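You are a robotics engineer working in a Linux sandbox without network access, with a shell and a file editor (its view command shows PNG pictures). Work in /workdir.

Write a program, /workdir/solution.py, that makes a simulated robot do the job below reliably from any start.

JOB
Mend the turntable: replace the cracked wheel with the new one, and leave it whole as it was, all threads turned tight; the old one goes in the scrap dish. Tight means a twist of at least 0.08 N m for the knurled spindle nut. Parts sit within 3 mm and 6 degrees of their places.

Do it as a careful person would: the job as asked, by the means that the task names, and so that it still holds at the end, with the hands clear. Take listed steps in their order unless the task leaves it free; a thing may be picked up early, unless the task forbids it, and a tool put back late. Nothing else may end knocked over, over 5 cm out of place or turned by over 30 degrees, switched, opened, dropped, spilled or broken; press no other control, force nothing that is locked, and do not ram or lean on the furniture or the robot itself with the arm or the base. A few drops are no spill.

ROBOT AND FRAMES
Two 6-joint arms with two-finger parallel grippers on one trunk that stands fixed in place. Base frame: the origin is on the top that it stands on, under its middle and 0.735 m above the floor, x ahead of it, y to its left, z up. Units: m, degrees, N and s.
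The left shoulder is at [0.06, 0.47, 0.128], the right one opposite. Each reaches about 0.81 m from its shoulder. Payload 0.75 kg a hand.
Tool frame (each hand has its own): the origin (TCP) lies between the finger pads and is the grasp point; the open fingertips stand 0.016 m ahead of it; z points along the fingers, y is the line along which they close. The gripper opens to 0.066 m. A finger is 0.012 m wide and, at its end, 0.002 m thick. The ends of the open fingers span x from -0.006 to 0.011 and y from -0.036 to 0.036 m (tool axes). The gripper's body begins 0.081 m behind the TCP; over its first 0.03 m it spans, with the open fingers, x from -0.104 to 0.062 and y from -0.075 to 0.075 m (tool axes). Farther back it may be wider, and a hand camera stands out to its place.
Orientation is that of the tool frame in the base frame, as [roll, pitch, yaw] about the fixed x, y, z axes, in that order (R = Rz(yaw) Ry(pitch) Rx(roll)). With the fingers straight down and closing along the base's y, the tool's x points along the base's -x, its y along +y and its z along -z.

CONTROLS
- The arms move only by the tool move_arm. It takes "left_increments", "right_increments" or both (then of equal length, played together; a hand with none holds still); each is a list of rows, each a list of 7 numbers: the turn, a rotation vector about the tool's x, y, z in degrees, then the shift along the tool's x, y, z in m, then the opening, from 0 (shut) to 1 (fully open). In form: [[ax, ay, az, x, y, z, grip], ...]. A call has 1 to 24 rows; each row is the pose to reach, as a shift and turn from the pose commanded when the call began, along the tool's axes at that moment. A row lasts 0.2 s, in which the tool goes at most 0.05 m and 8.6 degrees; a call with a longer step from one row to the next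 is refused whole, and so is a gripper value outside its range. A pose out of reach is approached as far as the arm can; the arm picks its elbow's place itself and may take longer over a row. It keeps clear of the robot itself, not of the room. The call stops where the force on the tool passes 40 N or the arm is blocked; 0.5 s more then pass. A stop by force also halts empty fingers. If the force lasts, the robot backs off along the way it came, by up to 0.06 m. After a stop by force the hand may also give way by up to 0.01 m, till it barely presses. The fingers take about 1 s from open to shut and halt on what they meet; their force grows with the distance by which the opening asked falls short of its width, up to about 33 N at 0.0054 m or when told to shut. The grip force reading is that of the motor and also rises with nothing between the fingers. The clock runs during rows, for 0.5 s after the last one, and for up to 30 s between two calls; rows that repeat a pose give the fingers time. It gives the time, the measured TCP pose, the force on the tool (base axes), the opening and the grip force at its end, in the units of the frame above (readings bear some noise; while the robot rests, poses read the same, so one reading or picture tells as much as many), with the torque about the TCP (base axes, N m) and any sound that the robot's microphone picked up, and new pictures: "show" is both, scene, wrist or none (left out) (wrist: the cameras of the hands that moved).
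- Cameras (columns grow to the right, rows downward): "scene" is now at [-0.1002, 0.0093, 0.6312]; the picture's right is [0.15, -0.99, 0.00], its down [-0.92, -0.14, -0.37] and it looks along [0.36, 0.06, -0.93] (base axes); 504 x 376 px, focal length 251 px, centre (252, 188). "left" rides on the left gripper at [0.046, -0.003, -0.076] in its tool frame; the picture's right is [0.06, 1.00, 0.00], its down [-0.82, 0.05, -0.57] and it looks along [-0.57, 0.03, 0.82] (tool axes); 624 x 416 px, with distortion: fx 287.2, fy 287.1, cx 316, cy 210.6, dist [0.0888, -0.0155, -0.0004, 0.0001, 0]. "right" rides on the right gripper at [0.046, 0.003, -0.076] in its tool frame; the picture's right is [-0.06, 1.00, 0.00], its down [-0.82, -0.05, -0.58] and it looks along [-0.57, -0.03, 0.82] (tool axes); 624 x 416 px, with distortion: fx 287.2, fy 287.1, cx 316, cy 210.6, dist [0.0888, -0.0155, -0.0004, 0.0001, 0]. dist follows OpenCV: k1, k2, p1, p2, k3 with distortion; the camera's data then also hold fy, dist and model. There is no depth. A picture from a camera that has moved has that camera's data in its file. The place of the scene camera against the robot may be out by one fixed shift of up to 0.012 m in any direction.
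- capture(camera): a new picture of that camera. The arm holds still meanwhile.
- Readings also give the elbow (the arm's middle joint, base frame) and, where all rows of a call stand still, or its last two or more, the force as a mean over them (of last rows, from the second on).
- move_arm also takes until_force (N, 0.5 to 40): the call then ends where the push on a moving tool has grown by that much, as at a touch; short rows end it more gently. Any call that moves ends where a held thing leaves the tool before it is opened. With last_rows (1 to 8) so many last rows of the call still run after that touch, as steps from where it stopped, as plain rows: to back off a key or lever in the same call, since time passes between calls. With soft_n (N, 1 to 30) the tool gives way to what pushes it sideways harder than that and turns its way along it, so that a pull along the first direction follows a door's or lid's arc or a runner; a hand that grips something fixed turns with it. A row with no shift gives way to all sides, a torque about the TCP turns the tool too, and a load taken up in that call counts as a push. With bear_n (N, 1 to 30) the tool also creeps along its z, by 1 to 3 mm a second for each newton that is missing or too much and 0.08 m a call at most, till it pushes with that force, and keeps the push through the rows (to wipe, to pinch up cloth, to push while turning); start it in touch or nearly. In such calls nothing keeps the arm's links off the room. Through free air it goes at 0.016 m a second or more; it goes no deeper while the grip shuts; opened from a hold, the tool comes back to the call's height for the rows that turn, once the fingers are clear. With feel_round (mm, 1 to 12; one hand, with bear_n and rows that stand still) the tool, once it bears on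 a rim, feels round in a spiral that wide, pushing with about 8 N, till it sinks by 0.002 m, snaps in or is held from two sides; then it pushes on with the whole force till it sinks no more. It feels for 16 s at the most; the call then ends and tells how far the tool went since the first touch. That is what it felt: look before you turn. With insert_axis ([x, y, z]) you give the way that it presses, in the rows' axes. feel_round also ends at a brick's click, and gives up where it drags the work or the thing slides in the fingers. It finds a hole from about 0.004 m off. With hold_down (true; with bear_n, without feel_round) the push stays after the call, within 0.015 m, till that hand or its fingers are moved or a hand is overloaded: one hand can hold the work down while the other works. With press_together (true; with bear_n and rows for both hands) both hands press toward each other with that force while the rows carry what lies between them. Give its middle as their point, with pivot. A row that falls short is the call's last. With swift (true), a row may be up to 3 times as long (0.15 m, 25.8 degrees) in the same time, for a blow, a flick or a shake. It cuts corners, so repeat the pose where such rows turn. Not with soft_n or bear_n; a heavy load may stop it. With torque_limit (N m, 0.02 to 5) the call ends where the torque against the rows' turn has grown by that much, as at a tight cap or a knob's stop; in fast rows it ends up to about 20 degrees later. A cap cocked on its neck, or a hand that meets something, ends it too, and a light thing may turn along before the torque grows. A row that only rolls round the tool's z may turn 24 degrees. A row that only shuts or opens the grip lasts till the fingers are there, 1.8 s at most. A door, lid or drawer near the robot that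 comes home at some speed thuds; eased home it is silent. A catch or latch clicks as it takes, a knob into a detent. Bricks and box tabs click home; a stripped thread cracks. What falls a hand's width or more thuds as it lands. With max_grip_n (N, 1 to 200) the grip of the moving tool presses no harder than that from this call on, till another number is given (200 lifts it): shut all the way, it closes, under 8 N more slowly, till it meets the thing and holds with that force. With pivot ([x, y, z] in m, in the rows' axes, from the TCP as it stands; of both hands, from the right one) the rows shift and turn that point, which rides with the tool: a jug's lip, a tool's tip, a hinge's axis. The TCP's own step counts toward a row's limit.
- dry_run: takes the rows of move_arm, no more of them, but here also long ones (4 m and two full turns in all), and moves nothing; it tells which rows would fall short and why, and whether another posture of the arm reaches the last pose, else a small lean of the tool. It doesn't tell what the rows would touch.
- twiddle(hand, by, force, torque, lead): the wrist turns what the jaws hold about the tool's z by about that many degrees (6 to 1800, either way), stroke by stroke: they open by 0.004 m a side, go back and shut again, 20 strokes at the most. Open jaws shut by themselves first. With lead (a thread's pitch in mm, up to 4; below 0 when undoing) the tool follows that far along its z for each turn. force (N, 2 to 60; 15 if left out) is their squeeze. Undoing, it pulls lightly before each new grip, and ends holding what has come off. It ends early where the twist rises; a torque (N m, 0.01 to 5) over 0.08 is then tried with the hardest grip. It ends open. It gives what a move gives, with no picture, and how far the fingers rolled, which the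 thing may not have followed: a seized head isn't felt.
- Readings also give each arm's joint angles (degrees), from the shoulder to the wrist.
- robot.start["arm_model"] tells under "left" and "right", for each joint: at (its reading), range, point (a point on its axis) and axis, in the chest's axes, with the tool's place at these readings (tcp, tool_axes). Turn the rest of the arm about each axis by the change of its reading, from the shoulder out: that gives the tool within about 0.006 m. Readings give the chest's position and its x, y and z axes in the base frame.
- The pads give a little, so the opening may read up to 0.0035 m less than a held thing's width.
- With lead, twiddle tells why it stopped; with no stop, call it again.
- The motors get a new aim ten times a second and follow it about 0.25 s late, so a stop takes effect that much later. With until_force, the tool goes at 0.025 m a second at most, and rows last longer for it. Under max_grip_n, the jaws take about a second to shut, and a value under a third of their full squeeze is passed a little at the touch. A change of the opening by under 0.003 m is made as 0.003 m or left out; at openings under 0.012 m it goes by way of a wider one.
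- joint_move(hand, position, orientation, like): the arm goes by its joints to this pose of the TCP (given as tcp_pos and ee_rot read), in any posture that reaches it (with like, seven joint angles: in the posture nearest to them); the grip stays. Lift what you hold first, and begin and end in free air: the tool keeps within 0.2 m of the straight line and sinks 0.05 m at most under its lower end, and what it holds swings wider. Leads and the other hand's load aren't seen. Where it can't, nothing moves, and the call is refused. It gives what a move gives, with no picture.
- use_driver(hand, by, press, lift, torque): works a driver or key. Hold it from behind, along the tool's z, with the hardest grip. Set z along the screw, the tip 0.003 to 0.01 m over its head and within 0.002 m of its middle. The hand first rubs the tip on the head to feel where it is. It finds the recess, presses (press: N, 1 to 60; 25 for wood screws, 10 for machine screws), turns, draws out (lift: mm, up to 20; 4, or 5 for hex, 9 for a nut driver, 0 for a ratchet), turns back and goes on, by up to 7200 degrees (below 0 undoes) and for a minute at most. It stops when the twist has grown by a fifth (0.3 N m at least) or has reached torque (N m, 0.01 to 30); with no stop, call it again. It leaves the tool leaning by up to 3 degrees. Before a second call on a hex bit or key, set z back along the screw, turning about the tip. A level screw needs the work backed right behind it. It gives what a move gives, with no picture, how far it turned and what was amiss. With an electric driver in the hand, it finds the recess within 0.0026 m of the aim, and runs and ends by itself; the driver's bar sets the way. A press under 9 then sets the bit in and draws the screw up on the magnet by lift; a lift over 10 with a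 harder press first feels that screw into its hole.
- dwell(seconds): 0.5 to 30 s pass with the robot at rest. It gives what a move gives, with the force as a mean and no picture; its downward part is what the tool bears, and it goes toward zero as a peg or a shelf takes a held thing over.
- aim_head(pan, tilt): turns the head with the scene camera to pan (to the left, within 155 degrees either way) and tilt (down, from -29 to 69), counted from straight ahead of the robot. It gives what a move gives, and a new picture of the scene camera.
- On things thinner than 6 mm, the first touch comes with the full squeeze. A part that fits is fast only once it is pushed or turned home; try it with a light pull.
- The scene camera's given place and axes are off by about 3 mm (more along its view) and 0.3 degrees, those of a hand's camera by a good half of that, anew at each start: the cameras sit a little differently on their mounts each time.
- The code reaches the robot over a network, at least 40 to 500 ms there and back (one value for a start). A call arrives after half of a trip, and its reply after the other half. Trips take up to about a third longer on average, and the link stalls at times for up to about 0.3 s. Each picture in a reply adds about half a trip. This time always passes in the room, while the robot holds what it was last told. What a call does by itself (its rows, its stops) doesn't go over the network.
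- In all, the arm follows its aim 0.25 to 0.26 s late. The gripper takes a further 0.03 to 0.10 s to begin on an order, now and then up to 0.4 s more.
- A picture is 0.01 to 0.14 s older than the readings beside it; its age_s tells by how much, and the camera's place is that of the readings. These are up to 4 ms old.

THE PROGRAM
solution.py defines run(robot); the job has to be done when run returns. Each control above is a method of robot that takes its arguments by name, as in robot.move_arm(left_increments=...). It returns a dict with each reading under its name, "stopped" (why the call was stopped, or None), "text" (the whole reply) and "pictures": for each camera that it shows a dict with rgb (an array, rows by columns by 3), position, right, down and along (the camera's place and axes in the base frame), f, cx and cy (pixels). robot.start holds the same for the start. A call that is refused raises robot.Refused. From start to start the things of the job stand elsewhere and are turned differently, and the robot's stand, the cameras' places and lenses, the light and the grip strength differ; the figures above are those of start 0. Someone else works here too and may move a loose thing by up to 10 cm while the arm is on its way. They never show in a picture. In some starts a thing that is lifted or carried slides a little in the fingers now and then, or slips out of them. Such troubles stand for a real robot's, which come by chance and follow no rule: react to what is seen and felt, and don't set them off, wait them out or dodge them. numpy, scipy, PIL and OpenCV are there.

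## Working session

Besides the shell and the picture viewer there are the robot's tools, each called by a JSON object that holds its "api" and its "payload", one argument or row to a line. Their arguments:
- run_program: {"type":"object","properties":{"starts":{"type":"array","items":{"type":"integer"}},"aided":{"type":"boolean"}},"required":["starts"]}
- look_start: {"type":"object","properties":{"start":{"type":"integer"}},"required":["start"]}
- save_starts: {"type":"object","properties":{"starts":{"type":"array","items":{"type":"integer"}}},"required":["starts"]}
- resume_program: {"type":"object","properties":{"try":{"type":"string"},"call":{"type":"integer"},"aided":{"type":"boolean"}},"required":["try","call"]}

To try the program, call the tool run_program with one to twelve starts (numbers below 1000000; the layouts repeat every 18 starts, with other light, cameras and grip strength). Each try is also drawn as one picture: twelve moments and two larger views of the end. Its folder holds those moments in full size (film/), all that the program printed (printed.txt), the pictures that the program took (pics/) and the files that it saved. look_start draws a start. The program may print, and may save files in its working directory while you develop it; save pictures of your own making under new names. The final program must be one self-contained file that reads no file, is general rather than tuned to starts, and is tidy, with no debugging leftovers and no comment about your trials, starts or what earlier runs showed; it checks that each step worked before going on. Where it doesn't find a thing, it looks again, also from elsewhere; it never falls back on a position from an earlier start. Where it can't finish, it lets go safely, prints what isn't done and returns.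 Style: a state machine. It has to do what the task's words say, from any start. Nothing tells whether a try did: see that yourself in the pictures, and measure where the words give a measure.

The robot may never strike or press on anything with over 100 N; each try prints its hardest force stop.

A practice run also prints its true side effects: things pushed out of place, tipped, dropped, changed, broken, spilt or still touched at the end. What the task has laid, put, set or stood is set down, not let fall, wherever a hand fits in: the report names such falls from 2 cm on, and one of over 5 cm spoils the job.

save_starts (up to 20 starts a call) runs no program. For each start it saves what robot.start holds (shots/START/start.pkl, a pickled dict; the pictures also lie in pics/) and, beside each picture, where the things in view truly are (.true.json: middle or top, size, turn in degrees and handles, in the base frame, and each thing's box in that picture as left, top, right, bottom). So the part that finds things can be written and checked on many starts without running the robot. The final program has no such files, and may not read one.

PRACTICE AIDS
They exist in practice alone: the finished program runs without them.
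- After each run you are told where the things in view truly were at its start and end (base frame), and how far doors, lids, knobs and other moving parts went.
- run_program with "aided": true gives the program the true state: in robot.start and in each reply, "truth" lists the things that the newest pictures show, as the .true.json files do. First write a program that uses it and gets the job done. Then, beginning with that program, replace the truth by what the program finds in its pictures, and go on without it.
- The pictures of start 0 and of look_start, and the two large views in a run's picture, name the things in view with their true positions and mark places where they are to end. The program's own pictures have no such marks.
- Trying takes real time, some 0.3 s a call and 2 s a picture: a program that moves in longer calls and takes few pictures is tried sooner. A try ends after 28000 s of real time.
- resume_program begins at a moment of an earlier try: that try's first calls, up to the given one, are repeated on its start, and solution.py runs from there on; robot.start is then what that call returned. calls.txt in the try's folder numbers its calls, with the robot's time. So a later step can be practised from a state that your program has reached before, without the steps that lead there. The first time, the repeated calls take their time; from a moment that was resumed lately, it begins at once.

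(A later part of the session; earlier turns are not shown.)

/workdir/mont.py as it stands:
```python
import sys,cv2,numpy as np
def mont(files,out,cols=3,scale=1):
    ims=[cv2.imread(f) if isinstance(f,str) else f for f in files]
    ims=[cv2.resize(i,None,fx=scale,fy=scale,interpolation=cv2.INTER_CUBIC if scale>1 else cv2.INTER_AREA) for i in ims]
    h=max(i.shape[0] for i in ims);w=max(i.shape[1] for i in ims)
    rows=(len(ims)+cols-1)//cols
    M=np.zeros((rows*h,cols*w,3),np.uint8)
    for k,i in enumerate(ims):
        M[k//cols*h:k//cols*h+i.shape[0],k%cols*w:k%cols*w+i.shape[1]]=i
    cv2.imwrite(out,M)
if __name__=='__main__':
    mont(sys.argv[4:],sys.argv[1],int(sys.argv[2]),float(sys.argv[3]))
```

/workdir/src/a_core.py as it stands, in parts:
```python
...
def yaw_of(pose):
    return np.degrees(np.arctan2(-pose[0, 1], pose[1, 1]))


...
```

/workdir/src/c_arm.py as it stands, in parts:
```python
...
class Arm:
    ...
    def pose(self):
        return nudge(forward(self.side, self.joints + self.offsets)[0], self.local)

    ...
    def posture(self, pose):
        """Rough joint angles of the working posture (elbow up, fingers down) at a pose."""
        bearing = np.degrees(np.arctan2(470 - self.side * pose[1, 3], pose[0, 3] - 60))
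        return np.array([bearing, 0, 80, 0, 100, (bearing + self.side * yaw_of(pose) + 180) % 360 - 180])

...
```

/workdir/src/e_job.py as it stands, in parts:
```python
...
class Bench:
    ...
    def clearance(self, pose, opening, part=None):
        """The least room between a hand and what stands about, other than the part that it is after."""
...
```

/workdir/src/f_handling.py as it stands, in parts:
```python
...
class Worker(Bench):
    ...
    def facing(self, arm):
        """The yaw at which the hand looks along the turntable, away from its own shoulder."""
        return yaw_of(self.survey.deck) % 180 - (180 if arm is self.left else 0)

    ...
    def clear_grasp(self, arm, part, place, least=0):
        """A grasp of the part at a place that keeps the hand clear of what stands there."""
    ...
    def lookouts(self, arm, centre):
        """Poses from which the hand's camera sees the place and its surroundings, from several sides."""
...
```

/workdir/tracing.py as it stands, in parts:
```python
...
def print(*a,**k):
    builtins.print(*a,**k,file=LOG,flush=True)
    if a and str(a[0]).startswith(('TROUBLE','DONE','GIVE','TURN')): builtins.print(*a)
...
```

```bash
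cd /workdir && cat src/e_job.py; cat devlib.py tracing.py e7.py
```

```text
# ---------------------------------------------------------------- finding

RESTING = spread(6, 6, 0.8, 0.2, 0.2, 0.01)


class Bench:
    """Where things are, and the looking that keeps this up to date."""

    def __init__(self, robot):
        self.robot = robot
        self.right, self.left = Arm(robot, "right"), Arm(robot, "left")
        self.survey = Survey([self.right, self.left])
        self.parts = make_parts()
        self.weight, self.nut, self.platter, self.clip, self.old, self.new = self.parts
        self.new.seated = False
        self.dish = None

    def on_deck(self, u, v, z):
        return self.survey.deck @ frame([u, v, z])

    def place_of(self, part):
        return self.on_deck(*part.seat) if part.seated else part.pose

    def lying(self, but):
        """The parts that lie about at known places, but for one."""
        return [part for part in self.parts
                if not (part is but or part.seated or part.lost or part in (self.right.load, self.left.load))]

    def deck_shape(self):
        shape = plate_shape()
        if self.platter.seated:
            shape.join(self.platter.shape, self.platter.seat)
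            if self.weight.seated:
                return shape.join(self.weight.shape, self.weight.seat)
            return shape.solid(11, HUB, HUB + 18) if self.nut.seated else shape
        shape.join(drive_shape())
        for part in (self.clip, self.old, self.new):
            if part.seated:
                shape.solid(part.radius, part.seat[2], part.seat[2] + part.height, PIN)
        return shape

    def resting_places(self, part, points):
        """The points (x, y) at each height where the part could be resting there."""
        u, v, _ = carry(invert(self.survey.deck), points).T
        on_plinth = (np.abs(u - 35) < 138) & (np.abs(v) < 103)
        level = np.where(on_plinth, PLATE, 0.0)
        if self.platter.seated or self.platter in self.lying(part):
            platter = self.place_of(self.platter)[:3, 3]
            level[np.linalg.norm(points[:, :2] - platter[:2], axis=1) < 86] = platter[2] + MAT
        places = np.c_[points[:, :2], level]
        spares = places[(level == 0) & (points[:, 1] > 40)]
        return np.vstack([places, spares + [0, 0, 4], spares + [0, 0, 12]])

    def clearance(self, pose, opening, part=None):
        """The least room between a hand and what stands about, other than the part that it is after."""
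        fixed = [(u, v, 8, PLATE) for u in range(-97, 170, 12) for v in (-97, 97)]
        fixed += [(u, v, 8, PLATE) for u in (-97, 167) for v in range(-97, 100, 12)]
        fixed += [(135, v, 6, 108) for v in range(-40, 100, 8)] + [(118, -65, 14, 100), (135, 62, 14, 108)]
        fixed += [(0, 0, 88, 88), (0, 0, 19, 118)] if self.platter.seated else [(0, 0, 13, 106), (*PIN, 8, 79)]
        rows = [(*self.on_deck(u, v, 0)[:2, 3], radius, top) for u, v, radius, top in fixed]
        rows += [(*other.pose[:2, 3], other.radius, other.pose[2, 3] + other.height) for other in self.lying(part)]
        rows = np.array(rows + [(0, 0, 60, 170), (-10, 0, 45, 600), (60, 470, 85, 300), (60, -470, 85, 300)])
        points = carry(pose, hand_outline(opening))[:, None]
        beside = np.linalg.norm(points[..., :2] - rows[:, :2], axis=2) - rows[:, 2]
        return np.maximum(beside, points[..., 2] - rows[:, 3]).min()

    def scene_view(self):
        picture = self.robot.capture(camera="scene")["pictures"]["scene"]
        return View(picture, camera_pose(picture))

    def find_deck(self, view):
        record = Shape().ring(85, 87, -1, count=30).ring(26, 117, 1, count=10)
        centre = view.scan(record, upright([200, -50, 0]), 360, 6)[0][:3, 3]
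        outline = plate_shape(12).solid(88, 60, 87)
        turned = max((view.scan(outline, upright(centre, yaw), 4, 4) for yaw in range(0, 360, 3)), key=lambda s: s[1])
        deck = upright(centre, yaw_of(turned[0]))
        prior = block_diag(spread(0.1, 0.1, 7, 0.3, 0.3, 0.3), spread(10, 10, 0.01, 0.01, 0.01, 4))
        change, _, share = view.fit(self.deck_shape(), deck, prior, (5, 3, 2))
        self.survey.place_deck(upright(deck[:3, 3] + change[6:9], yaw_of(deck) + change[11]), 6, 1)
        return share > 0.5

    def find_dish(self, view, guess, radius):
        """The likeliest pose of the red dish's floor within the radius of the guess, and its score."""
        outline = Shape().rectangle(-55, 55, -50, 50, 14, 1, RED, 10)
        rough, _ = view.scan(Shape().ring(54, 10, 1, RED, 24), guess, radius, 12)
        return max((view.scan(outline, upright(rough[:3, 3], yaw), 36, 4) for yaw in range(0, 180, 6)),
                   key=lambda found: found[1])

    def dish_is_there(self, view):
        """Whether the floor is red all round the dish's middle."""
        points = disc(32, 4)
        pixels = view.project(points[view.shows(points, self.dish)], self.dish)
        return len(pixels) > 10 and (view.sample(pixels[:, None], np.full(len(pixels), RED)) > 0.25).mean() > 0.9

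    def look(self, arm):
        """A picture of the hand's camera; over the turntable it also tells where the hand truly is."""
        view = arm.view()
        u, v, z = (invert(self.survey.deck) @ view.tool)[:3, 3]
        if arm.load is self.platter or not (-110 < u < 240 and abs(v) < 120 and z > PLATE):
            return view
        shape = self.deck_shape()
        if not self.survey.fit(arm, view, shape) and view.shows(shape.points, self.survey.deck).mean() > 0.35:
            for radius, step in ((20, 3), (120, 5)):
                found, _ = view.scan(shape, self.survey.deck, radius, step)
                if self.survey.fit(arm, view, shape, moved=gap(self.survey.deck, found)):
                    break
        return view

    def match(self, view, part, guess, radius, seated=False):
        """The best pose of the upright part within the radius of the guess, and how good it is (1 or more passes)."""
        step = max(1.5, part.radius / 20, length(view.eye(guess)) / 130)
        shifts = disc(radius, step)
        if not seated:
            shifts = self.resting_places(part, shifts + guess[:3, 3]) - guess[:3, 3]
        found, score = view.scan(part.shape, guess, radius, step, shifts)
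        prior = RESTING + spread(0, 0, 3 * (found[1, 3] > 40 and found[2, 3] < 20), 0, 0, 0)
        change, _, share = view.fit(part.shape, found, block_diag(FIXED, prior), (6, 3, 2))
        return nudge(found, change[6:]), min(score / 0.45, (score + share) / 1.05)

    def spot(self, view, part, guess, radius, seated=False):
        found, quality = self.match(view, part, guess, radius, seated)
        return found if quality >= 1 else None

    def sightings(self, view, part, centre, radius):
        """Places about the centre that look like the part, the likeliest first."""
        found = [self.match(view, part, upright(centre + shift), 36) for shift in disc(radius, 50)]
        taken = [other.pose for other in self.lying(part)]
        for place, quality in sorted(found, key=lambda sighting: -sighting[1])[:6]:
            if quality > 0.8 and all(length((place - other)[:2, 3]) > 20 for other in taken):
                taken.append(place)
                yield place

    def see_load(self, arm, view):
        """Measure how the load lies in the fingers, where it may have slid or turned."""
        part = arm.load
        if abs(arm.width - part.width) > 4:
            raise Trouble(f"the {part.name} has left the fingers")
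        bare = View(view.picture, np.eye(4), arm.mount, arm.width)

        def fit(tilt, x, z):
            prior = block_diag(FIXED, spread(3, 0.7, 3, min(tilt, 1), tilt, 0.01))
            change, _, share = bare.fit(part.shape, part.held, prior, (5, 3, 2), [0] * 6 + [x, 0, z, 0, 0, 0])
            return share - 0.01 * length(change[6:]), change[6:]

        share, change = max((fit(4, x, z) for x in (0, -2, 2) for z in (0, 4, 8)), key=lambda found: found[0])
        level = fit(0.2, change[0], change[2])
        if level[0] > share - 0.08:
            share, change = level
        if share < 0.35:
            raise Trouble(f"the {part.name} does not sit well in the fingers")
        part.held = nudge(part.held, change)

    def nut_rise(self, view):
        """How far the nut stands above the hub."""
        shifts = np.vstack([disc(max(rise - THREAD, 0) / 3, 1.0) + [0, 0, rise] for rise in range(-1, 20)])
        found, _ = view.scan(self.nut.shape, self.on_deck(0, 0, HUB), 0, 1.0, shifts)
        prior = block_diag(FIXED, spread(0.3, 0.3, 3, 0.2, 0.2, 0.01))
        change, _, share = view.fit(self.nut.shape, found, prior, (6, 3, 2))
        if share < 0.4:
            raise Trouble("the nut is not seen on the spindle")
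        self.nut.seat[2] = found[2, 3] + change[8]
        return self.nut.seat[2] - HUB


# ======== development only
import re, pickle, base64, sys, traceback
np.set_printoptions(precision=2,suppress=True,linewidth=200)
class Spy:
    def __init__(s,robot,n0=0): s.r=robot; s.start=robot.start; s.Refused=robot.Refused; s.n=n0; s.last=robot.start; s.log=[]
    def __getattr__(s,k):
        if k.startswith('__'): raise AttributeError(k)
        f=getattr(s.r,k)
        def g(**kw):
            r=f(**kw); s.n+=1; s.last={**s.last,**r}; s.sound=[l for l in r.get('text','').split('\n') if re.search('heard',l)]; return r
        return g
    def __reduce__(s): return (int,(0,))
def true(robot,*names):
    for t in robot.last.get('truth') or []:
        if any(n in t['name'] for n in names) and 'centre' in t: print('   TRUE',t['name'],t['centre'],t['size'],'yaw',t['yaw'],'tilt',t['tilt'],t['foot_top_z'])
def say(arm,tag='',goal=None):
    T=arm.pose
    print('#%d %.0fs'%(arm.robot.n,arm.robot.last['time_s']),tag,arm.name[0],'p',T[:3,3],'yaw %.1f'%yaw_of(T),'z',np.degrees(T[:2,2]),'w %.1f'%arm.width,'F',arm.force,'Tz',arm.torque[2],*(['miss',gap(goal,T)[:3]] if goal is not None else []))
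VIEWS=[]
def keep(view,tag=''):
    VIEWS.append((tag,view.picture,view.tool.copy(),view.mount,view.opening))
def dumpviews(): pickle.dump(VIEWS,open('views.pkl','wb'))
def module():
    import types; m=types.ModuleType(__name__); m.__dict__.update(globals()); sys.modules[__name__]=m
def unstash(robot):
    module(); obj,n=pickle.loads(base64.b64decode(STATE)); return obj,Spy(robot,n)
def stash(obj,robot):
    module()
    pickle.dump((obj,robot.n),open('state%03d.pkl'%robot.n,'wb')); print('stash',robot.n)
LAST={}; CALLS=[]
import builtins
LOG=open('log.txt','w')
def print(*a,**k):
    builtins.print(*a,**k,file=LOG,flush=True)
    if a and str(a[0]).startswith(('TROUBLE','DONE','GIVE','TURN')): builtins.print(*a)
def wrap(cls,name,after):
    f=getattr(cls,name)
    def g(self,*a,**k):
        try: r=f(self,*a,**k)
        except Trouble as e:
            if name in('see_load','nut_rise','play'): after(self,'TROUBLE',*a)
            raise
        after(self,r,*a); return r
    setattr(cls,name,g)
wrap(View,'fit',lambda v,r,*a:LAST.update(share=r[2],change=r[0],best=max(r[2],LAST.get('best',0))))
wrap(View,'scan',lambda v,r,*a:LAST.update(score=r[1]))
wrap(Survey,'fit',lambda s,r,*a:LAST.update(deck=LAST.get('deck',[])+[(LAST['share'],LAST['change'])]))
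def _look(J,v,arm):
    keep(v,J.state); VIEWS[-1]+=(J.survey.deck.copy(),arm.name,J.robot.n,arm.joints.copy(),arm.aim.copy(),arm.load and arm.load.held,arm.load and arm.load.name)
    fits=LAST.pop('deck',[]); LAST['best']=0
    print('  #%d v%d %s'%(J.robot.n,len(VIEWS)-1,arm.name[0]),*(['/'.join('%.2f'%f[0] for f in fits),np.round(fits[-1][1][:6],1),'deck',np.round(J.survey.deck[:2,3],1)] if fits else []),*(['TRIM',arm.trim] if abs(arm.trim).max()>1 else []))
def rel(J,T): return np.round((invert(J.survey.deck)@T)[:3,3],1)
def _spot(J,r,view,part,*a):
    CALLS.append(('spot',len(VIEWS)-1,part.name,a,r))
    print('     spot',part.name,'%.2f %.2f'%(LAST['score'],LAST['share']),None if r is None else (np.round(r[:3,3],1).tolist(),rel(J,r).tolist()))
def _load(J,r,arm,view): print('     load',arm.load.name,'%.2f'%LAST['share'],np.round(LAST['change'][6:11],1),'at',np.round(arm.load.held[:3,3],1))
def _play(A,r,aims):
    who=sys._getframe(2); names=[]
    while who and len(names)<6: names.append(who.f_code.co_name); who=who.f_back
    if VERBOSE or r=='TROUBLE' or 'hold_plinth' in names and A.force[2]>21 or 'lift' in names and A.load.name=='axle clip' and A.load.seated or 'press_clip' in names and A.force[2]>10: say(A,'     '+str(r or ''))
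    elif 'tighten_nut' in names[:3] and 'roll' in names[:2] or 'nut_is_tight' in names[:3]: print(' [%.0f %.2f%s]'%(A.joints[5],A.torque[2],' STOP' if r else ''),end='')
    if VERBOSE==2: print('        j',A.joints,'lag',A.joints-A.aim,'trim',A.trim)
    if A.robot.sound: print('     SOUND #%d'%A.robot.n,A.robot.sound,'Fz %.0f'%A.force[2])
VERBOSE=False
wrap(Bench,'look',_look); wrap(Bench,'spot',_spot); wrap(Bench,'see_load',_load); wrap(Arm,'play',_play)
wrap(Bench,'nut_rise',lambda J,r,v:print('     rise %.2f %.2f %.2f'%(J.nut.seat[2]-HUB,LAST['score'],LAST['share'])))
wrap(Bench,'find_dish',lambda J,r,*a:print('     dish',r[0][:3,3],'%.0f %.2f'%(yaw_of(r[0]),r[1])))
wrap(Bench,'dish_is_there',lambda J,r,*a:print('     red',r))
wrap(Worker,'lower',lambda J,r,arm,*a:print('     lowered %.1f'%r,arm.force))
wrap(Worker,'slide_on',lambda J,r,arm,*a:print('     on #%d'%J.robot.n,gap(r,arm.pose)[:3],arm.force))
wrap(Worker,'close_on',lambda J,r,arm,*a:print('     width %.1f #%d yaw %.0f'%(arm.width,J.robot.n,yaw_of(arm.pose)),'lean %.0f'%np.degrees(np.arccos(-arm.pose[2,2])),'grip',J.robot.last[arm.name+'_grasp_force']))
def begin(robot):
    if STATE:
        J,robot=unstash(robot); J.robot=J.right.robot=J.left.robot=robot
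        for p,q in zip(J.parts,make_parts()): p.__dict__.update({k:v for k,v in q.__dict__.items() if k not in('pose','seated','held','lost','seat')})
    else:
        robot=Spy(robot); J=Job(robot); J.state='survey_table'
    return J,robot
def drive(J,robot,until=None):
    fails=0
    try:
        while J.state!=until and J.state:
            try:
                if fails: J.recover()
                if fails in (2,4): J.set_loads_aside()
                print('==',J.state,'%.0fs'%robot.last['time_s'],end=' '); stash(J,robot)
                J.state=getattr(J,J.state)(); fails=0
            except (Trouble,robot.Refused) as e:
                print('TROUBLE #%d'%robot.n,J.state,str(e)[:130]); fails+=1
                if fails>4: print('GIVE UP'); return
        stash(J,robot); print('DONE')
    finally: dumpviews(); pickle.dump(CALLS,open('calls.pkl','wb'))
def run(robot):
    J,robot=begin(robot); drive(J,robot)
```

```bash
cd /workdir && cat src/b_vision.py
```

```text
# ---------------------------------------------------------------- seeing

# What changes across an edge.  The tints are blurred, so they serve to tell things apart, not to measure.
LIGHT, ANY, YELLOW, RED = range(4)


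class Shape:
    """The edges of a thing in its own frame, and the upright cylinders that may hide them."""

    def __init__(self):
        self.points, self.along, self.rising, self.facing = np.zeros((4, 0, 3))
        self.channel = np.zeros(0, int)
        self.solids = []

    def add(self, points, along, rising, channel, facing=0.0):
        self.points = np.vstack([self.points, points])
        self.along = np.vstack([self.along, np.broadcast_to(along, points.shape)])
        self.rising = np.vstack([self.rising, np.broadcast_to(rising, points.shape)])
        self.facing = np.vstack([self.facing, np.broadcast_to(facing, points.shape)])
        self.channel = np.r_[self.channel, np.broadcast_to(channel, len(points))]
        return self

    def ring(self, radius, z, inward, channel=LIGHT, count=40, centre=(0, 0), half=0):
        """A level circle, across which the channel rises inward (1) or outward (-1).

        With half, only its side near the eye (1) or far from it (-1) counts."""
        angle = np.linspace(0, 2 * np.pi, count, endpoint=False)
        out = np.c_[np.cos(angle), np.sin(angle), 0 * angle]
        return self.add([*centre, z] + radius * out, np.cross([0, 0, 1], out), -inward * out, channel, half * out)

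    def barrel(self, radius, bottom, top, inward, channel=LIGHT, count=40, centre=(0, 0)):
        """The outline of an upright cylinder."""
        self.ring(radius, top, inward, channel, count, centre, half=-1)
        self.ring(radius, bottom, inward, channel, count, centre, half=1)
        return self.solid(radius - 1.5, bottom, top, centre)

    def line(self, start, end, rising, channel=LIGHT, count=30):
        start, span = np.array(start, float), np.subtract(end, start)
        share = (np.arange(count)[:, None] + 0.5) / count
        return self.add(start + share * span, span / length(span), np.array(rising, float), channel)

    def rectangle(self, x0, x1, y0, y1, z, inward, channel=LIGHT, count=30):
        for x, sign in ((x0, inward), (x1, -inward)):
            self.line([x, y0, z], [x, y1, z], [sign, 0, 0], channel, count)
        for y, sign in ((y0, inward), (y1, -inward)):
            self.line([x0, y, z], [x1, y, z], [0, sign, 0], channel, count)
        return self

    def solid(self, radius, bottom, top, centre=(0, 0)):
        self.solids.append((*centre, radius, bottom, top))
        return self

    def join(self, other, at=(0, 0, 0)):
        x, y, z = at
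        self.solids += [(a + x, b + y, r, low + z, high + z) for a, b, r, low, high in other.solids]
        return self.add(other.points + at, other.along, other.rising, other.channel, other.facing)

    def seen_from(self, eye):
        return (((eye - self.points) * self.facing).sum(1) >= 0) & ~self.covers(self.points, eye, margin=1)

    def covers(self, points, eye, margin=0.0):
        """Which of the points (in this shape's frame) its solids hide from the eye."""
        hidden = np.zeros(len(points), bool)
        ray = eye - points
        for x, y, radius, bottom, top in self.solids:
            ends = np.clip((np.array([[bottom], [top - 0.6]]) - points[:, 2]) / (ray[:, 2] + 1e-9), 0, 1)
            first, last = ends.min(0), ends.max(0)
            offset = points[:, :2] - [x, y]
            share = np.clip(-(offset * ray[:, :2]).sum(1) / ((ray[:, :2] ** 2).sum(1) + 1e-9), first, last)
            miss = np.linalg.norm(offset + share[:, None] * ray[:, :2], axis=1)
            hidden |= (miss < radius + margin) & (last > first)
        return hidden


# Corners of a finger in the tool frame, with y counted from its gripping face.
FINGER = np.array([[8.2, 0.14, 15.84], [-1.7, -0.19, 14.96], [-22.1, 5.56, -40], [14.8, 17.96, -20]])


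def finger_shape(opening):
    shape = Shape()
    for side in (-1, 1):
        a, b, c, d = (FINGER + [0, opening / 2, 0]) * [1, side, 1]
        shape.line(a + 0.15 * (b - a), a + 0.85 * (b - a), [0, -side, 0], count=8)
        shape.line(b + 0.05 * (c - b), c, [0, -side, 0], count=25)
        shape.line(a + 0.05 * (d - a), a + 0.8 * (d - a), [1, 0, 1], count=20)
    return shape


def hand_outline(opening):
    """Points on the outside of the fingers and the gripper's body, in the tool frame."""
    fingers = [(x, opening / 2 + y, z) for z, y, back, front in ((15, 3, -2, 8), (-2, 10, -9, 12), (-20, 18, -15, 15),
                                                                 (-40, 22, -22, 19)) for x in (back, front)]
    body = [(x, y, -81) for x in (-104, -20, 62) for y in (0, 40, 75)]
    return np.array([(x, side * y, z) for x, y, z in fingers + body for side in (-1, 1)])


def behind_fingers(points, opening, eye, margin=0.025):
    """Which of the points the fingers hide from the eye (all in the tool frame)."""
    def slopes(p):
        return np.c_[eye[0] - p[:, 0], p[:, 1] - eye[1]] / np.maximum(p[:, 2] - eye[2], 0.1)[:, None]

    down, across = slopes(points).T
    hidden = np.zeros(len(points), bool)
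    for side in (-1, 1):
        a, b, c, d = (FINGER + [0, opening / 2, 0]) * [1, side, 1]
        edge = slopes(np.array([a, b, c, c + 0.4 * (c - b), d])) * [1, side]
        hidden |= ((side * across > np.interp(down, edge[:4, 0], edge[:4, 1]) - margin)
                   & (down > np.interp(side * across, edge[[0, 4], 1], edge[[0, 4], 0]) - margin))
    return hidden & (np.abs(points[:, 1]) > opening / 2 + 1)


def camera_pose(picture):
    axes = np.array([picture["right"], picture["down"], picture["along"]]).T
    return frame(1000 * np.array(picture["position"]), Rotation.from_matrix(axes).as_matrix())


class View:
    """A picture with the pose of what carries its camera (tool) and the camera's mount on that."""

    def __init__(self, picture, tool, mount=np.eye(4), opening=None, load=None):
        self.picture, self.tool, self.mount, self.opening, self.load = picture, tool, mount, opening, load
        rgb = picture["rgb"].astype(np.float32)
        red, green, blue = np.moveaxis(rgb, 2, 0)
        self.size = np.array(rgb.shape[1::-1])
        tints = [np.maximum(tint, 0) / (rgb.max(2) + 20) + 0.1
                 for tint in (np.minimum(red, 1.25 * green) - blue, red - 1.6 * green)]
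        self.colours, self.tints = rgb + 10, np.dstack(tints)

    def project(self, points, thing, tool=None):
        """Pixels of points given in the frame of a thing."""
        seen = carry(invert((self.tool if tool is None else tool) @ self.mount) @ thing, points)
        flat = seen[..., :2] / np.maximum(seen[..., 2:], 1.0)
        spread = np.minimum((flat ** 2).sum(-1, keepdims=True), 2.5)
        k1, k2 = self.picture.get("dist", (0, 0))[:2]
        focal = [self.picture["f"], self.picture.get("fy", self.picture["f"])]
        return flat * (1 + k1 * spread + k2 * spread ** 2) * focal + [self.picture["cx"], self.picture["cy"]]

    def shows(self, points, thing, tool=None):
        """Which of the points lie in the picture, clear of the fingers and of what they hold."""
        tool = self.tool if tool is None else tool
        pixels = self.project(points, thing, tool)
        clear = ((pixels > 3) & (pixels < self.size - 4)).all(1)
        in_tool, eye = carry(invert(tool) @ thing, points), self.mount[:3, 3]
        if self.opening is not None:
            clear &= ~behind_fingers(in_tool, self.opening, eye)
        if self.load is not None:
            shape, held = self.load
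            clear &= ~shape.covers(carry(invert(held), in_tool), carry(invert(held), eye), margin=3)
        return clear

    def eye(self, thing, tool=None):
        return (invert(thing) @ (self.tool if tool is None else tool) @ self.mount)[:3, 3]

    def sample(self, pixels, channel):
        """Three values at each of the pixels (points, any, 2): the colour, or the point's own channel."""
        colours, tints = (cv2.remap(image, pixels.astype(np.float32), None, cv2.INTER_LINEAR,
                                    borderMode=cv2.BORDER_REPLICATE) for image in (self.colours, self.tints))
        return np.choose(channel[:, None, None], [colours[..., 1:2], colours, tints[..., :1], tints[..., 1:]])

    @staticmethod
    def rise(change, channel):
        return np.where(channel[:, None] == ANY, np.sqrt((change ** 2).mean(2)), change[..., 0])

    def scan(self, shape, thing, radius, step, shifts=None):
        """Slide the shape about, on its level or by the given shifts; return the best pose and its score (up to 1)."""
        shifts = disc(radius, step) if shifts is None else shifts
        keep = shape.seen_from(self.eye(thing))
        points = carry(thing, shape.points[keep])[:, None] + shifts
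        across = (step * shape.rising[keep] @ thing[:3, :3].T)[:, None]
        high, low = (self.sample(self.project(points + side, np.eye(4)), shape.channel[keep])
                     for side in (across, -across))
        votes = np.tanh(5 * self.rise((high - low) / (high + low), shape.channel[keep]))
        shown = self.shows(points.reshape(-1, 3), np.eye(4)).reshape(votes.shape)
        scores = (votes * shown).sum(0) / np.maximum(shown.sum(0), 0.6 * len(votes))
        best = scores.argmax()
        return shifted(thing, *shifts[best]), float(scores[best])

    def edges(self, shape, thing, tool, reach):
        """Seek each visible edge point within reach pixels across its edge."""
        keep = np.flatnonzero(self.shows(shape.points, thing, tool) & shape.seen_from(self.eye(thing, tool))
                              & (shape.channel <= ANY))
        if not len(keep):
            return keep, np.zeros((0, 2)), np.zeros((0, 2)), 0
        points, channel = shape.points[keep], shape.channel[keep]
        pixels = self.project(points, thing, tool)
        along = self.project(points + 0.1 * shape.along[keep], thing, tool) - pixels
        along /= np.linalg.norm(along, axis=1, keepdims=True) + 1e-12
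        normal = along[:, ::-1] * [1, -1]
        rising = self.project(points + 0.1 * shape.rising[keep], thing, tool) - pixels
        normal *= np.sign((rising * normal).sum(1, keepdims=True))
        steps = np.arange(-reach - 1.5, reach + 1.6, 0.5)
        line = pixels[:, None] + steps[:, None] * normal[:, None]
        values = sum(self.sample(line + k * along[:, None], channel) for k in (-1, 0, 1)) / 3
        high, low, steps = values[:, 4:], values[:, :-4], steps[2:-2]
        slope, contrast = self.rise(high - low, channel), self.rise((high - low) / (high + low), channel)
        peak = np.zeros(slope.shape, bool)
        peak[:, 1:-1] = (slope[:, 1:-1] >= slope[:, :-2]) & (slope[:, 1:-1] > slope[:, 2:])
        best = np.where(peak, contrast * np.exp(-0.6 * (steps / reach) ** 2), 0).argmax(1).clip(1, len(steps) - 2)
        row = np.arange(len(best))
        before, top, after = slope[row, best - 1], slope[row, best], slope[row, best + 1]
        offset = steps[best] + 0.25 * (before - after) / np.minimum(before - 2 * top + after, -1e-6)
        found = peak[row, best] & (contrast[row, best] > 0.06)
        return keep[found], (pixels + offset[:, None] * normal)[found], normal[found], len(keep)

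    def fit(self, shape, thing, prior, reaches, start=None):
        """Nudges of the tool and the thing (12 numbers) that lay the shape on its edges in the picture.

        Returns them, their covariance and the share of the visible edge points that agree."""
        change = np.zeros(12) if start is None else np.array(start, float)
        belief = invert(prior)
        known, share = belief, 0.0

        def poses(x):
            return nudge(thing, x[6:]), nudge(self.tool, x[:6])

        for reach in reaches:
            found, pixels, normal, visible = self.edges(shape, *poses(change), reach)
            points = shape.points[found]
            if len(points) < 8:
                return change, prior, 0.0

            def misses(x):
                return ((self.project(points, *poses(x)) - pixels) * normal).sum(1)

            miss = misses(change)
            jacobian = np.array([misses(change + 0.01 * unit) - miss for unit in np.eye(12)]).T / 0.01
            step = np.zeros(12)
            for width in (0.5, 0.3, 0.2, 0.15, 0.15):
                weight = 4 / (1 + ((miss + jacobian @ step) / max(width * reach, 0.4)) ** 2) ** 2
                known = belief + jacobian.T @ (weight[:, None] * jacobian)
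                step = -np.linalg.solve(known, jacobian.T @ (weight * miss) + belief @ change)
            change = change + step
            share = (np.abs(misses(change)) < 0.7).sum() / max(visible, min(0.2 * len(shape.points), 40))
        return change, invert(known), share


def disc(radius, step):
    """Level shifts on a grid that fills a circle."""
    grid = np.arange(-(radius // step), radius // step + 1) * step
    return np.array([[x, y, 0] for x in grid for y in grid if np.hypot(x, y) <= radius], float)


def spread(*sigmas):
    return np.diag(np.square(sigmas, dtype=float))


FIXED = spread(*[1e-3] * 6)


def fit_mount(picture, tool, opening):
    """The camera's true place on its hand, from where the fingers show in its picture."""
    mount = invert(tool) @ camera_pose(picture)
    prior = block_diag(spread(1.7, 1.7, 1.7, 0.18, 0.18, 0.18), FIXED)
    change, _, share = View(picture, mount).fit(finger_shape(opening), np.eye(4), prior, (22, 14, 8, 4, 2))
    return nudge(mount, change[:6]), share
```

```bash
cd /workdir && for s in 503 505 508; do echo == $s; grep -n -E "TROUBLE|jolt|GIVE|STATE" runs/045_start$s/log.txt | tail -22; done; cat nutlog.sh
```

```text
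== 503
10:TURN jolt remove_weight [11. 92.]
99:TURN jolt scrap_old_wheel [-54.  58.]
117:TURN jolt fetch_new_wheel [-41.  55.]
162:TURN jolt fit_platter [ 55. -73.]
179:TURN jolt start_nut [-17. -67.]
214:TURN jolt fit_weight [-14. -85.]
217:#435 699s      TROUBLE r p [ -14.59 -362.62   64.17] yaw 133.0 z [-0.25  0.84] w 66.1 F [-14.8  11.9  -6.3] Tz -1.1
218:TROUBLE #435 fit_weight the right arm cannot go that way
220:#442 708s      TROUBLE r p [  -5.85 -366.94  102.33] yaw 142.4 z [2.27 0.76] w 65.8 F [1.7 2.6 4.8] Tz 0.09
221:TROUBLE #442 fit_weight the right arm was stopped in row 4 (right hand): the force on the tool passed its limit at 48 N (the readings are from after the s
225:#451 718s      TROUBLE r p [ -22.62 -358.02   68.7 ] yaw 144.9 z [-2.1   1.01] w 65.8 F [-13.6  10.8  -2. ] Tz -0.98
226:TROUBLE #451 fit_weight the right arm cannot go that way
228:#458 727s      TROUBLE r p [ -11.53 -364.33   97.57] yaw 146.6 z [ 1.44 -0.36] w 65.8 F [ -4.7   6.3 -11.2] Tz -0.15
229:TROUBLE #458 fit_weight the right arm was stopped in row 5 (right hand): the force on the tool passed its limit at 46 N (the readings are from after the s
233:#467 738s      TROUBLE r p [ -21.11 -356.92   74.33] yaw 149.8 z [-1.92  1.75] w 65.5 F [-13.4  13.6  -0.4] Tz -0.93
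234:TROUBLE #467 fit_weight the right arm cannot go that way
235:GIVE UP
== 505
10:TURN jolt remove_weight [ 55. -17.]
93:TURN jolt scrap_old_wheel [-55. -19.]
109:TURN jolt fetch_new_wheel [-79.  15.]
152:TURN jolt fit_platter [-63.   6.]
155:#284 508s      TROUBLE r p [ 206.7  -463.66   72.09] yaw 35.7 z [0.22 0.03] w 65.8 F [-0.8  2.1 -5.6] Tz -0.03
156:TROUBLE #284 fit_platter the right arm cannot go that way
160:#293 521s      TROUBLE r p [ 205.9  -463.64   71.48] yaw 31.6 z [0.07 0.03] w 65.8 F [ 1.7  1.  -3.4] Tz -0.04
161:TROUBLE #293 fit_platter the right arm cannot go that way
165:#302 535s      TROUBLE r p [ 206.73 -464.48   71.69] yaw 34.8 z [0.2  0.02] w 65.8 F [-3.4  0.6 -2.5] Tz -0.04
166:TROUBLE #302 fit_platter the right arm cannot go that way
170:#311 548s      TROUBLE r p [ 207.12 -464.17   71.87] yaw 33.6 z [-0.07  0.  ] w 65.8 F [ 0.1  0.4 -3.4] Tz -0.07
171:TROUBLE #311 fit_platter the right arm cannot go that way
175:#320 562s      TROUBLE r p [ 205.07 -463.11   71.17] yaw 29.8 z [-0.1  -0.01] w 65.8 F [1.8 0.7 0.3] Tz -0.1
176:TROUBLE #320 fit_platter the right arm cannot go that way
177:GIVE UP
== 508
10:TURN jolt remove_weight [-63. -58.]
93:TURN jolt scrap_old_wheel [67. -5.]
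109:TURN jolt fetch_new_wheel [-59. -11.]
152:TURN jolt fit_platter [-97. -24.]
153:#274 416s      TROUBLE r p [ 171.27 -491.29  105.86] yaw 68.4 z [0.19 0.09] w 65.8 F [-4.7 -2.5  9.2] Tz -0.05
154:TROUBLE #274 fit_platter the right arm cannot go that way
156:#281 424s      TROUBLE r p [ 168.17 -491.03  105.85] yaw 68.1 z [-1.27  0.29] w 65.8 F [-3.9  0.4  9.3] Tz -0.03
157:TROUBLE #281 fit_platter the right arm cannot go that way
159:#288 432s      TROUBLE r p [ 167.36 -491.    104.65] yaw 68.6 z [-1.46  0.27] w 65.8 F [-4.3 -1.   9.6] Tz -0.05
160:TROUBLE #288 fit_platter the right arm cannot go that way
162:#295 440s      TROUBLE r p [ 167.1  -492.27  103.99] yaw 68.5 z [-2.38  0.35] w 65.8 F [-2.4  0.9  8.9] Tz -0.04
163:TROUBLE #295 fit_platter the right arm cannot go that way
165:#302 448s      TROUBLE r p [ 168.13 -490.72  104.91] yaw 68.3 z [-2.17  0.46] w 65.8 F [-3.9 -2.1  8.9] Tz -0.03
166:TROUBLE #302 fit_platter the right arm cannot go that way
167:GIVE UP
for r in "$@"; do echo "=== $r"; sed -n '/== start_nut/,/== fit_weight/p' $r/log.txt | sed 's/#[0-9]* v[0-9]* r.*//' | grep -v 'spot\|width\|^ *$' | awk '/rise/{printf "r%s ",$2;next} /load/{printf "L%s ",$4;next} {print}' | cut -c1-220; done
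```

```bash
cd /workdir && sed -n 214,235p runs/045_start503/log.txt | cut -c1-260; echo; sed -n 150,166p runs/045_start505/log.txt | cut -c1-220; echo;  sed -n 150,158p runs/045_start508/log.txt | cut -c1-220; ls runs/045_start503 runs/045_start505 runs/045_start508; tail -8 runs/045_start503/calls.txt | cut -c1-300
```

```text
TURN jolt fit_weight [-14. -85.]
  #434 v86 r TRIM [ 0.03 -1.1  -0.07 -0.52  0.32 -0.82]
     spot record weight 0.26 0.11 None
#435 699s      TROUBLE r p [ -14.59 -362.62   64.17] yaw 133.0 z [-0.25  0.84] w 66.1 F [-14.8  11.9  -6.3] Tz -1.1
TROUBLE #435 fit_weight the right arm cannot go that way
== fit_weight 706s stash 441
#442 708s      TROUBLE r p [  -5.85 -366.94  102.33] yaw 142.4 z [2.27 0.76] w 65.8 F [1.7 2.6 4.8] Tz 0.09
TROUBLE #442 fit_weight the right arm was stopped in row 4 (right hand): the force on the tool passed its limit at 48 N (the readings are from after the s
== fit_weight 715s stash 448
  #450 v87 r
     spot record weight 0.26 0.11 None
#451 718s      TROUBLE r p [ -22.62 -358.02   68.7 ] yaw 144.9 z [-2.1   1.01] w 65.8 F [-13.6  10.8  -2. ] Tz -0.98
TROUBLE #451 fit_weight the right arm cannot go that way
== fit_weight 726s stash 457
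#458 727s      TROUBLE r p [ -11.53 -364.33   97.57] yaw 146.6 z [ 1.44 -0.36] w 65.8 F [ -4.7   6.3 -11.2] Tz -0.15
TROUBLE #458 fit_weight the right arm was stopped in row 5 (right hand): the force on the tool passed its limit at 46 N (the readings are from after the s
== fit_weight 735s stash 464
  #466 v88 r TRIM [-0.09 -1.15 -0.28 -0.01  0.81 -1.1 ]
     spot record weight 0.26 0.11 None
#467 738s      TROUBLE r p [ -21.11 -356.92   74.33] yaw 149.8 z [-1.92  1.75] w 65.5 F [-13.4  13.6  -0.4] Tz -0.93
TROUBLE #467 fit_weight the right arm cannot go that way
GIVE UP

     spot axle clip 0.89 1.00 ([251.0, -126.2, 67.3], [37.1, -46.6, 67.3])
== fit_platter 494s stash 280
TURN jolt fit_platter [-63.   6.]
  #283 v61 r
     spot platter 0.20 0.00 None
#284 508s      TROUBLE r p [ 206.7  -463.66   72.09] yaw 35.7 z [0.22 0.03] w 65.8 F [-0.8  2.1 -5.6] Tz -0.03
TROUBLE #284 fit_platter the right arm cannot go that way
== fit_platter 516s stash 290
  #292 v62 r
     spot platter 0.21 0.00 None
#293 521s      TROUBLE r p [ 205.9  -463.64   71.48] yaw 31.6 z [0.07 0.03] w 65.8 F [ 1.7  1.  -3.4] Tz -0.04
TROUBLE #293 fit_platter the right arm cannot go that way
== fit_platter 530s stash 299
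  #301 v63 r
     spot platter 0.21 0.00 None
#302 535s      TROUBLE r p [ 206.73 -464.48   71.69] yaw 34.8 z [0.2  0.02] w 65.8 F [-3.4  0.6 -2.5] Tz -0.04
TROUBLE #302 fit_platter the right arm cannot go that way

     spot axle clip 0.87 1.00 ([234.5, -99.0, 67.6], [37.1, -46.6, 67.6])
== fit_platter 409s stash 272
TURN jolt fit_platter [-97. -24.]
#274 416s      TROUBLE r p [ 171.27 -491.29  105.86] yaw 68.4 z [0.19 0.09] w 65.8 F [-4.7 -2.5  9.2] Tz -0.05
TROUBLE #274 fit_platter the right arm cannot go that way
== fit_platter 423s stash 280
#281 424s      TROUBLE r p [ 168.17 -491.03  105.85] yaw 68.1 z [-1.27  0.29] w 65.8 F [-3.9  0.4  9.3] Tz -0.03
TROUBLE #281 fit_platter the right arm cannot go that way
== fit_platter 431s stash 287
runs/045_start503:
calls.pkl
calls.txt
film
film.png
log.txt
pics
printed.txt
solution.py
state000.pkl
state004.pkl
state015.pkl
state042.pkl
state113.pkl
state124.pkl
state145.pkl
state188.pkl
state210.pkl
state238.pkl
state265.pkl
state288.pkl
state308.pkl
state317.pkl
state347.pkl
state377.pkl
state432.pkl
state441.pkl
state448.pkl
state457.pkl
state464.pkl
views.pkl

runs/045_start505:
calls.pkl
calls.txt
film
film.png
log.txt
pics
printed.txt
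solution.py
state000.pkl
state004.pkl
state015.pkl
state035.pkl
state101.pkl
state111.pkl
state130.pkl
state165.pkl
state184.pkl
state210.pkl
state237.pkl
state259.pkl
state277.pkl
state280.pkl
state290.pkl
state299.pkl
state308.pkl
state317.pkl
views.pkl

runs/045_start508:
calls.pkl
calls.txt
film
film.png
log.txt
pics
printed.txt
solution.py
state000.pkl
state004.pkl
state015.pkl
state034.pkl
state098.pkl
state108.pkl
state128.pkl
state162.pkl
state182.pkl
state208.pkl
state231.pkl
state252.pkl
state269.pkl
state272.pkl
state280.pkl
state287.pkl
state294.pkl
state301.pkl
views.pkl
460 729.8 s move_arm
461 732.1 s move_arm
462 733.0 s move_arm
463 733.9 s move_arm
464 734.8 s move_arm
465 736.7 s move_arm
466 736.9 s capture
467 738.5 s move_arm
```

```bash
cd /workdir && bash nutlog.sh runs/045_start{413,416,411,510,515,503}
```

```text
=== runs/045_start413
== start_nut 480s stash 306
TURN jolt start_nut [ 14. -65.]
L0.93 L0.84      on #326 [0.   0.   6.24] [ 1.1 -1.8  8.8]
     lowered 1.1 [ 1.7  3.2 21.3]
r5.05 == tighten_nut 519s stash 333
r5.30  [-150 -0.02] [150 0.08]  
r4.55  [-150 0.02] [151 0.02]  
r3.60  [-149 -0.06] [150 0.06]  
r2.83  [-150 -0.05] [149 0.10]  
r2.02  [-150 -0.04] [150 0.10]  
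r1.23  [-150 -0.01] [149 0.08]  
r0.43  [-149 -0.04] [-53 -0.11 STOP]  
r0.68  [-54 -0.03] [-1 0.00] [-1 0.01] [5 0.23] [10 0.31]== fit_weight 625s stash 388
=== runs/045_start416
== start_nut 522s stash 328
TURN jolt start_nut [-17.  93.]
L0.81 L0.63      on #351 [0.   0.   6.29] [2.5 4.1 8.6]
     lowered 1.3 [ -3.3 -11.4   2. ]
r5.68 == tighten_nut 572s stash 358
r5.83  [-150 -0.03] [150 0.09]  
r4.98  [-150 0.02] [150 0.05]  
r4.12  [-149 -0.02] [150 0.05]  
r3.13  [-149 -0.05] [151 0.07]  
r2.45  [-150 -0.02] [149 0.04]  
r1.55  [-149 0.04] [150 0.06]  
r0.70  [-150 0.02] [-72 -0.17 STOP]  
r-0.05  [-73 -0.05] [-2 0.02] [-2 0.06] [4 0.22] [10 0.31]== fit_weight 693s stash 424
=== runs/045_start411
== start_nut 526s stash 339
TURN jolt start_nut [-61.  -9.]
L0.88 L0.77      on #357 [0.   0.   6.68] [ 4.2 10.   8.9]
     lowered 1.4 [ 0.7  0.3 11.7]
r5.22 == tighten_nut 567s stash 363
r5.40  [-150 0.00] [151 0.13]  
r4.40  [-150 0.08] [150 0.07]  
r3.70  [-150 0.00] [150 0.06]  
r2.95  [-150 0.00] [150 0.08]  
r1.84  [-150 0.04] [150 0.06]  
r0.94  [-149 0.00] [151 0.06]  
r0.36  [-150 0.01] [-51 -0.12 STOP]  
r0.62  [-52 0.01] [-1 -0.01] [-1 0.01] [5 0.24] [11 0.32]== fit_weight 687s stash 425
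=== runs/045_start510
== start_nut 654s stash 348
TURN jolt start_nut [ 51. -73.]
L0.81 L0.79      on #371 [0.   0.   6.64] [-0.7 -0.6  9.4]
     lowered 1.5 [-2.6 -3.5 14.6]
r5.42 == tighten_nut 711s stash 377
r5.59  [-150 0.02] [151 0.02]  
r4.58  [-149 -0.06] [150 0.04]  
r3.60  [-149 -0.08] [151 0.12]  
r3.07  [-150 0.01] [150 0.07]  
r2.08  [-150 -0.03] [149 0.08]  
r1.23  [-150 -0.09] [150 0.10]  
r0.34  [-149 -0.05] [-52 -0.26 STOP]  
r0.71  [-53 0.03] [-1 0.05] [-1 -0.06] [4 0.34] [10 0.37]== fit_weight 853s stash 444
=== runs/045_start515
== start_nut 486s stash 312
TURN jolt start_nut [-9. 88.]
L0.82 L0.77      on #331 [0.   0.   6.43] [-0.7 -0.2  9.1]
     lowered 1.4 [-0.3  0.4 14.4]
r4.87 == tighten_nut 526s stash 337
r5.11  [-149 0.01] [150 0.00]  
r4.39  [-149 0.00] [150 0.03]  
r3.68  [-149 0.04] [150 0.05]  
r2.78  [-149 0.02] [150 0.01]  
r2.17  [-149 -0.05] [151 0.06]  
r1.21  [-150 0.03] [151 -0.01]  
r0.36  [-149 0.00] [-52 -0.14 STOP]  
r0.51  [-53 -0.03] [-1 0.08] [-2 -0.02] [4 0.31] [9 0.41]== fit_weight 632s stash 395
=== runs/045_start503
== start_nut 542s stash 347
TURN jolt start_nut [-17. -67.]
L0.85 L0.70      on #370 [0.   0.   6.19] [0.  0.4 5.1]
     lowered 1.1 [ 2.6  3.5 17.8]
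r4.89 == tighten_nut 586s stash 377
r5.36  [-150 -0.05] [151 -0.03]  
r4.72  [-150 0.04] [150 0.06]  
r3.59  [-149 -0.02] [150 0.03]  
r2.89  [-149 0.01] [151 0.01]  
r1.93  [-150 -0.01] [150 -0.01]  
r1.12  [-150 -0.02] [150 0.07]  
r0.11  [-149 0.06] [-56 -0.18 STOP]  
r0.56  [-57 0.01] [-1 -0.04] [-1 0.00] [5 0.34] [10 0.49]== fit_weight 692s stash 432
```

View /workdir/runs/045_start503/film.png

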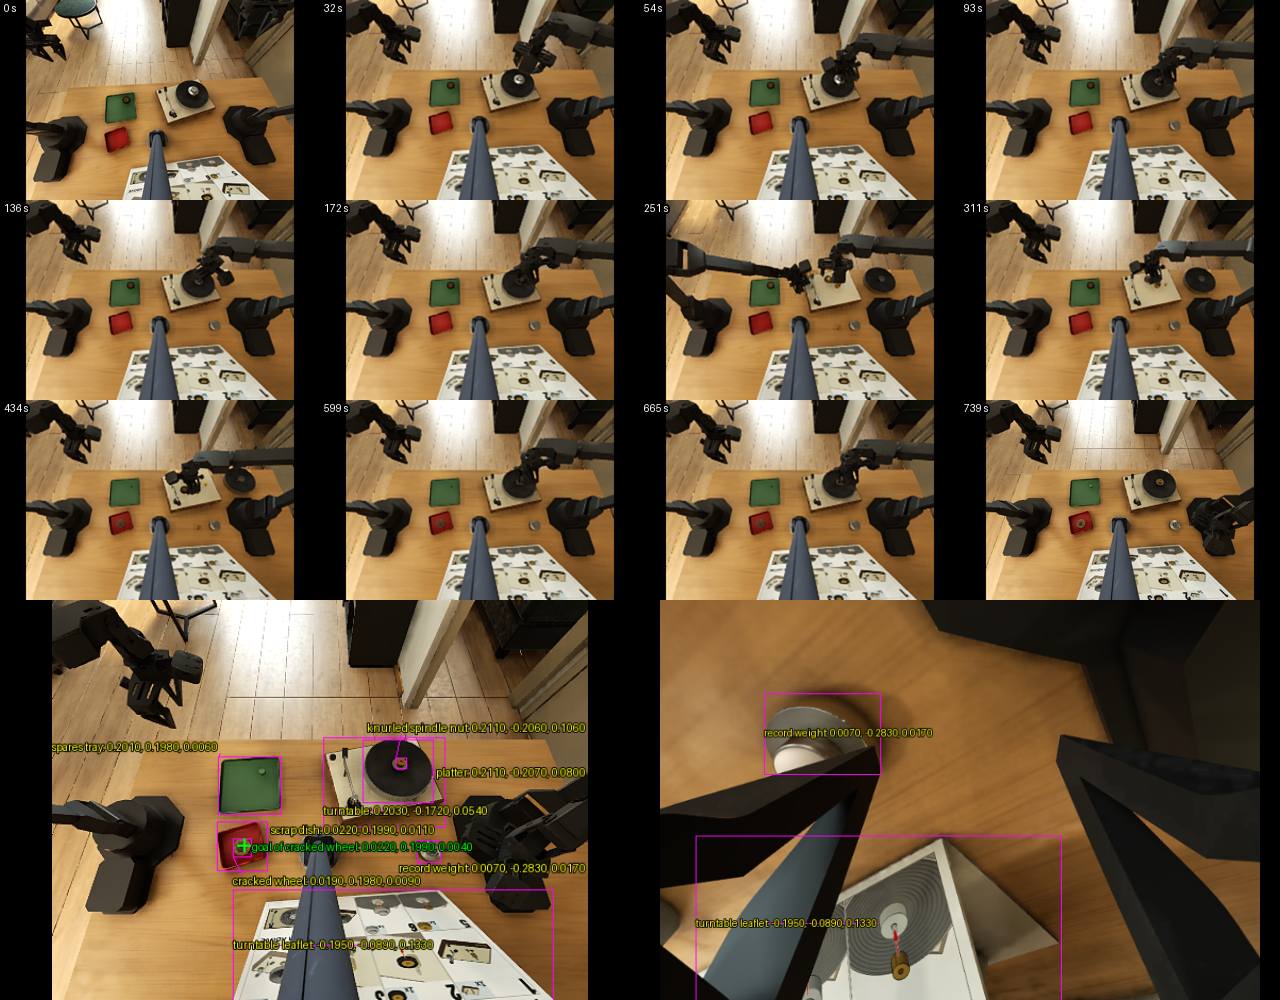

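```bash
cd /workdir && cat dv.py | head -40; cat > t50.py <<'EOF'
from dv import *
import pickle,sys
for run,st,name in (('045_start503','441','weight'),('045_start505','290','platter'),('045_start508','280','platter')):
    import __main__
    try:
        J,n=loadstate(f'runs/{run}/state{st}.pkl')
    except Exception as e:
        print('ERR',e); break
    part=getattr(J,name); arm=J.right
    print(run,part.pose[:3,3],'facing',J.facing(arm),'joints',arm.joints)
    g=J.clear_grasp(arm,part,part.pose); print(' grasp yaw',yaw_of(g),'wrist',arm.posture(g)[5],'room',J.clearance(g,50,part))
    for l in J.lookouts(arm,part.pose[:3,3]): print('  look',l[:3,3],yaw_of(l),arm.posture(l)[5])
EOF
python3 t50.py
```

```text
"""offline helpers"""
import sys,pickle,json,glob
exec(''.join(open(f).read() for f in sorted(glob.glob('/workdir/src/[a-y]_*.py'))))
from mont import mont
np.set_printoptions(precision=2,suppress=True,linewidth=200)
def readpose(r,h): return frame(1000*np.array(r[h+'_tcp_pos']),Rotation.from_euler('xyz',r[h+'_ee_rot'],degrees=True).as_matrix())
def overlay(view,shape,thing,tool=None,gamma=0.7,scale=1,crop=None):
    im=(255*(view.picture['rgb'][...,::-1]/255.)**gamma).astype(np.uint8)
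    k=view.shows(shape.points,thing,tool)&shape.seen_from(view.eye(thing,tool))
    uv=view.project(shape.points[k],thing,tool)
    if crop:
        c=view.project(shape.points.mean(0),thing,tool); im=cv2.getRectSubPix(im,(crop,crop),tuple(np.round(c)+0.5*(1-crop%2))); uv=uv-(np.round(c)+0.5*(1-crop%2)-(crop-1)/2)
    im=cv2.resize(im,None,fx=scale,fy=scale,interpolation=cv2.INTER_CUBIC)
    for u in (uv+.5)*scale-.5: cv2.circle(im,tuple(np.int32(np.round(u*16))),14,(0,0,255),-1,cv2.LINE_AA,4)
    return im
PAL=[(0,0,220),(0,150,0),(220,0,0),(0,160,220),(180,0,180),(160,160,0),(0,0,0),(120,120,120),(0,80,140),(140,80,0)]
def plot(x,y,c=0,title='',w=230,h=170):
    x,y=np.asarray(x,float),np.asarray(y,float); im=np.full((h,w,3),255,np.uint8); c=np.broadcast_to(c,len(x))
    for a,b,k in zip(x,y,c): cv2.circle(im,(int(8+(a-x.min())/(np.ptp(x)+1e-9)*(w-16)),int(h-16-(b-y.min())/(np.ptp(y)+1e-9)*(h-32))),2,PAL[int(k)%10],-1)
    cv2.putText(im,'%s y %.2f..%.2f'%(title,y.min(),y.max()),(2,11),0,.4,(0,0,0)); cv2.putText(im,'x %.2f..%.2f'%(x.min(),x.max()),(2,h-3),0,.4,(0,0,0)); cv2.rectangle(im,(0,0),(w-1,h-1),(0,0,0)); return im
def views(run):
    out=[]
    for v in pickle.load(open(f'runs/{run}/views.pkl','rb')):
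        w=View(v[1],v[2],v[3],v[4]); w.tag=v[0]; w.deck=v[5] if len(v)>5 else None; out.append(w)
    return out
def crop(v,T,X,size=160,scale=3,marks=None,gamma=.75):
    c=np.round(v.project(np.array(X,float),T)); im=(255*(v.picture['rgb'][...,::-1]/255.)**gamma).astype(np.uint8)
    im=cv2.resize(cv2.getRectSubPix(im,(size+1,size+1),tuple(c)),None,fx=scale,fy=scale,interpolation=cv2.INTER_CUBIC)
    if marks is not None:
        for u in (v.project(marks,T)-c+size/2+.5)*scale-.5: cv2.circle(im,tuple(np.int32(np.round(u*16))),16,(0,0,255),-1,cv2.LINE_AA,4)
    return im
def ringfit(vs,x0,inward,ch=LIGHT,solids=(),reaches=(6,3,2,2),free=(0,1,2,3),name=''):
    from scipy.optimize import least_squares
    x=np.array(x0,float); free=list(free)
    for reach in reaches:
        M=[]
        for v in vs:
            s=Shape().ring(x[3],x[2],inward,ch,60,x[:2]); s.solids=list(solids)
            P,px,n,vis=v.edges(s,v.deck,v.tool,reach); M.append((v,(P-x[:3])/x[3],px,n))
        def f(y):
ERR name 'loadstate' is not defined
```

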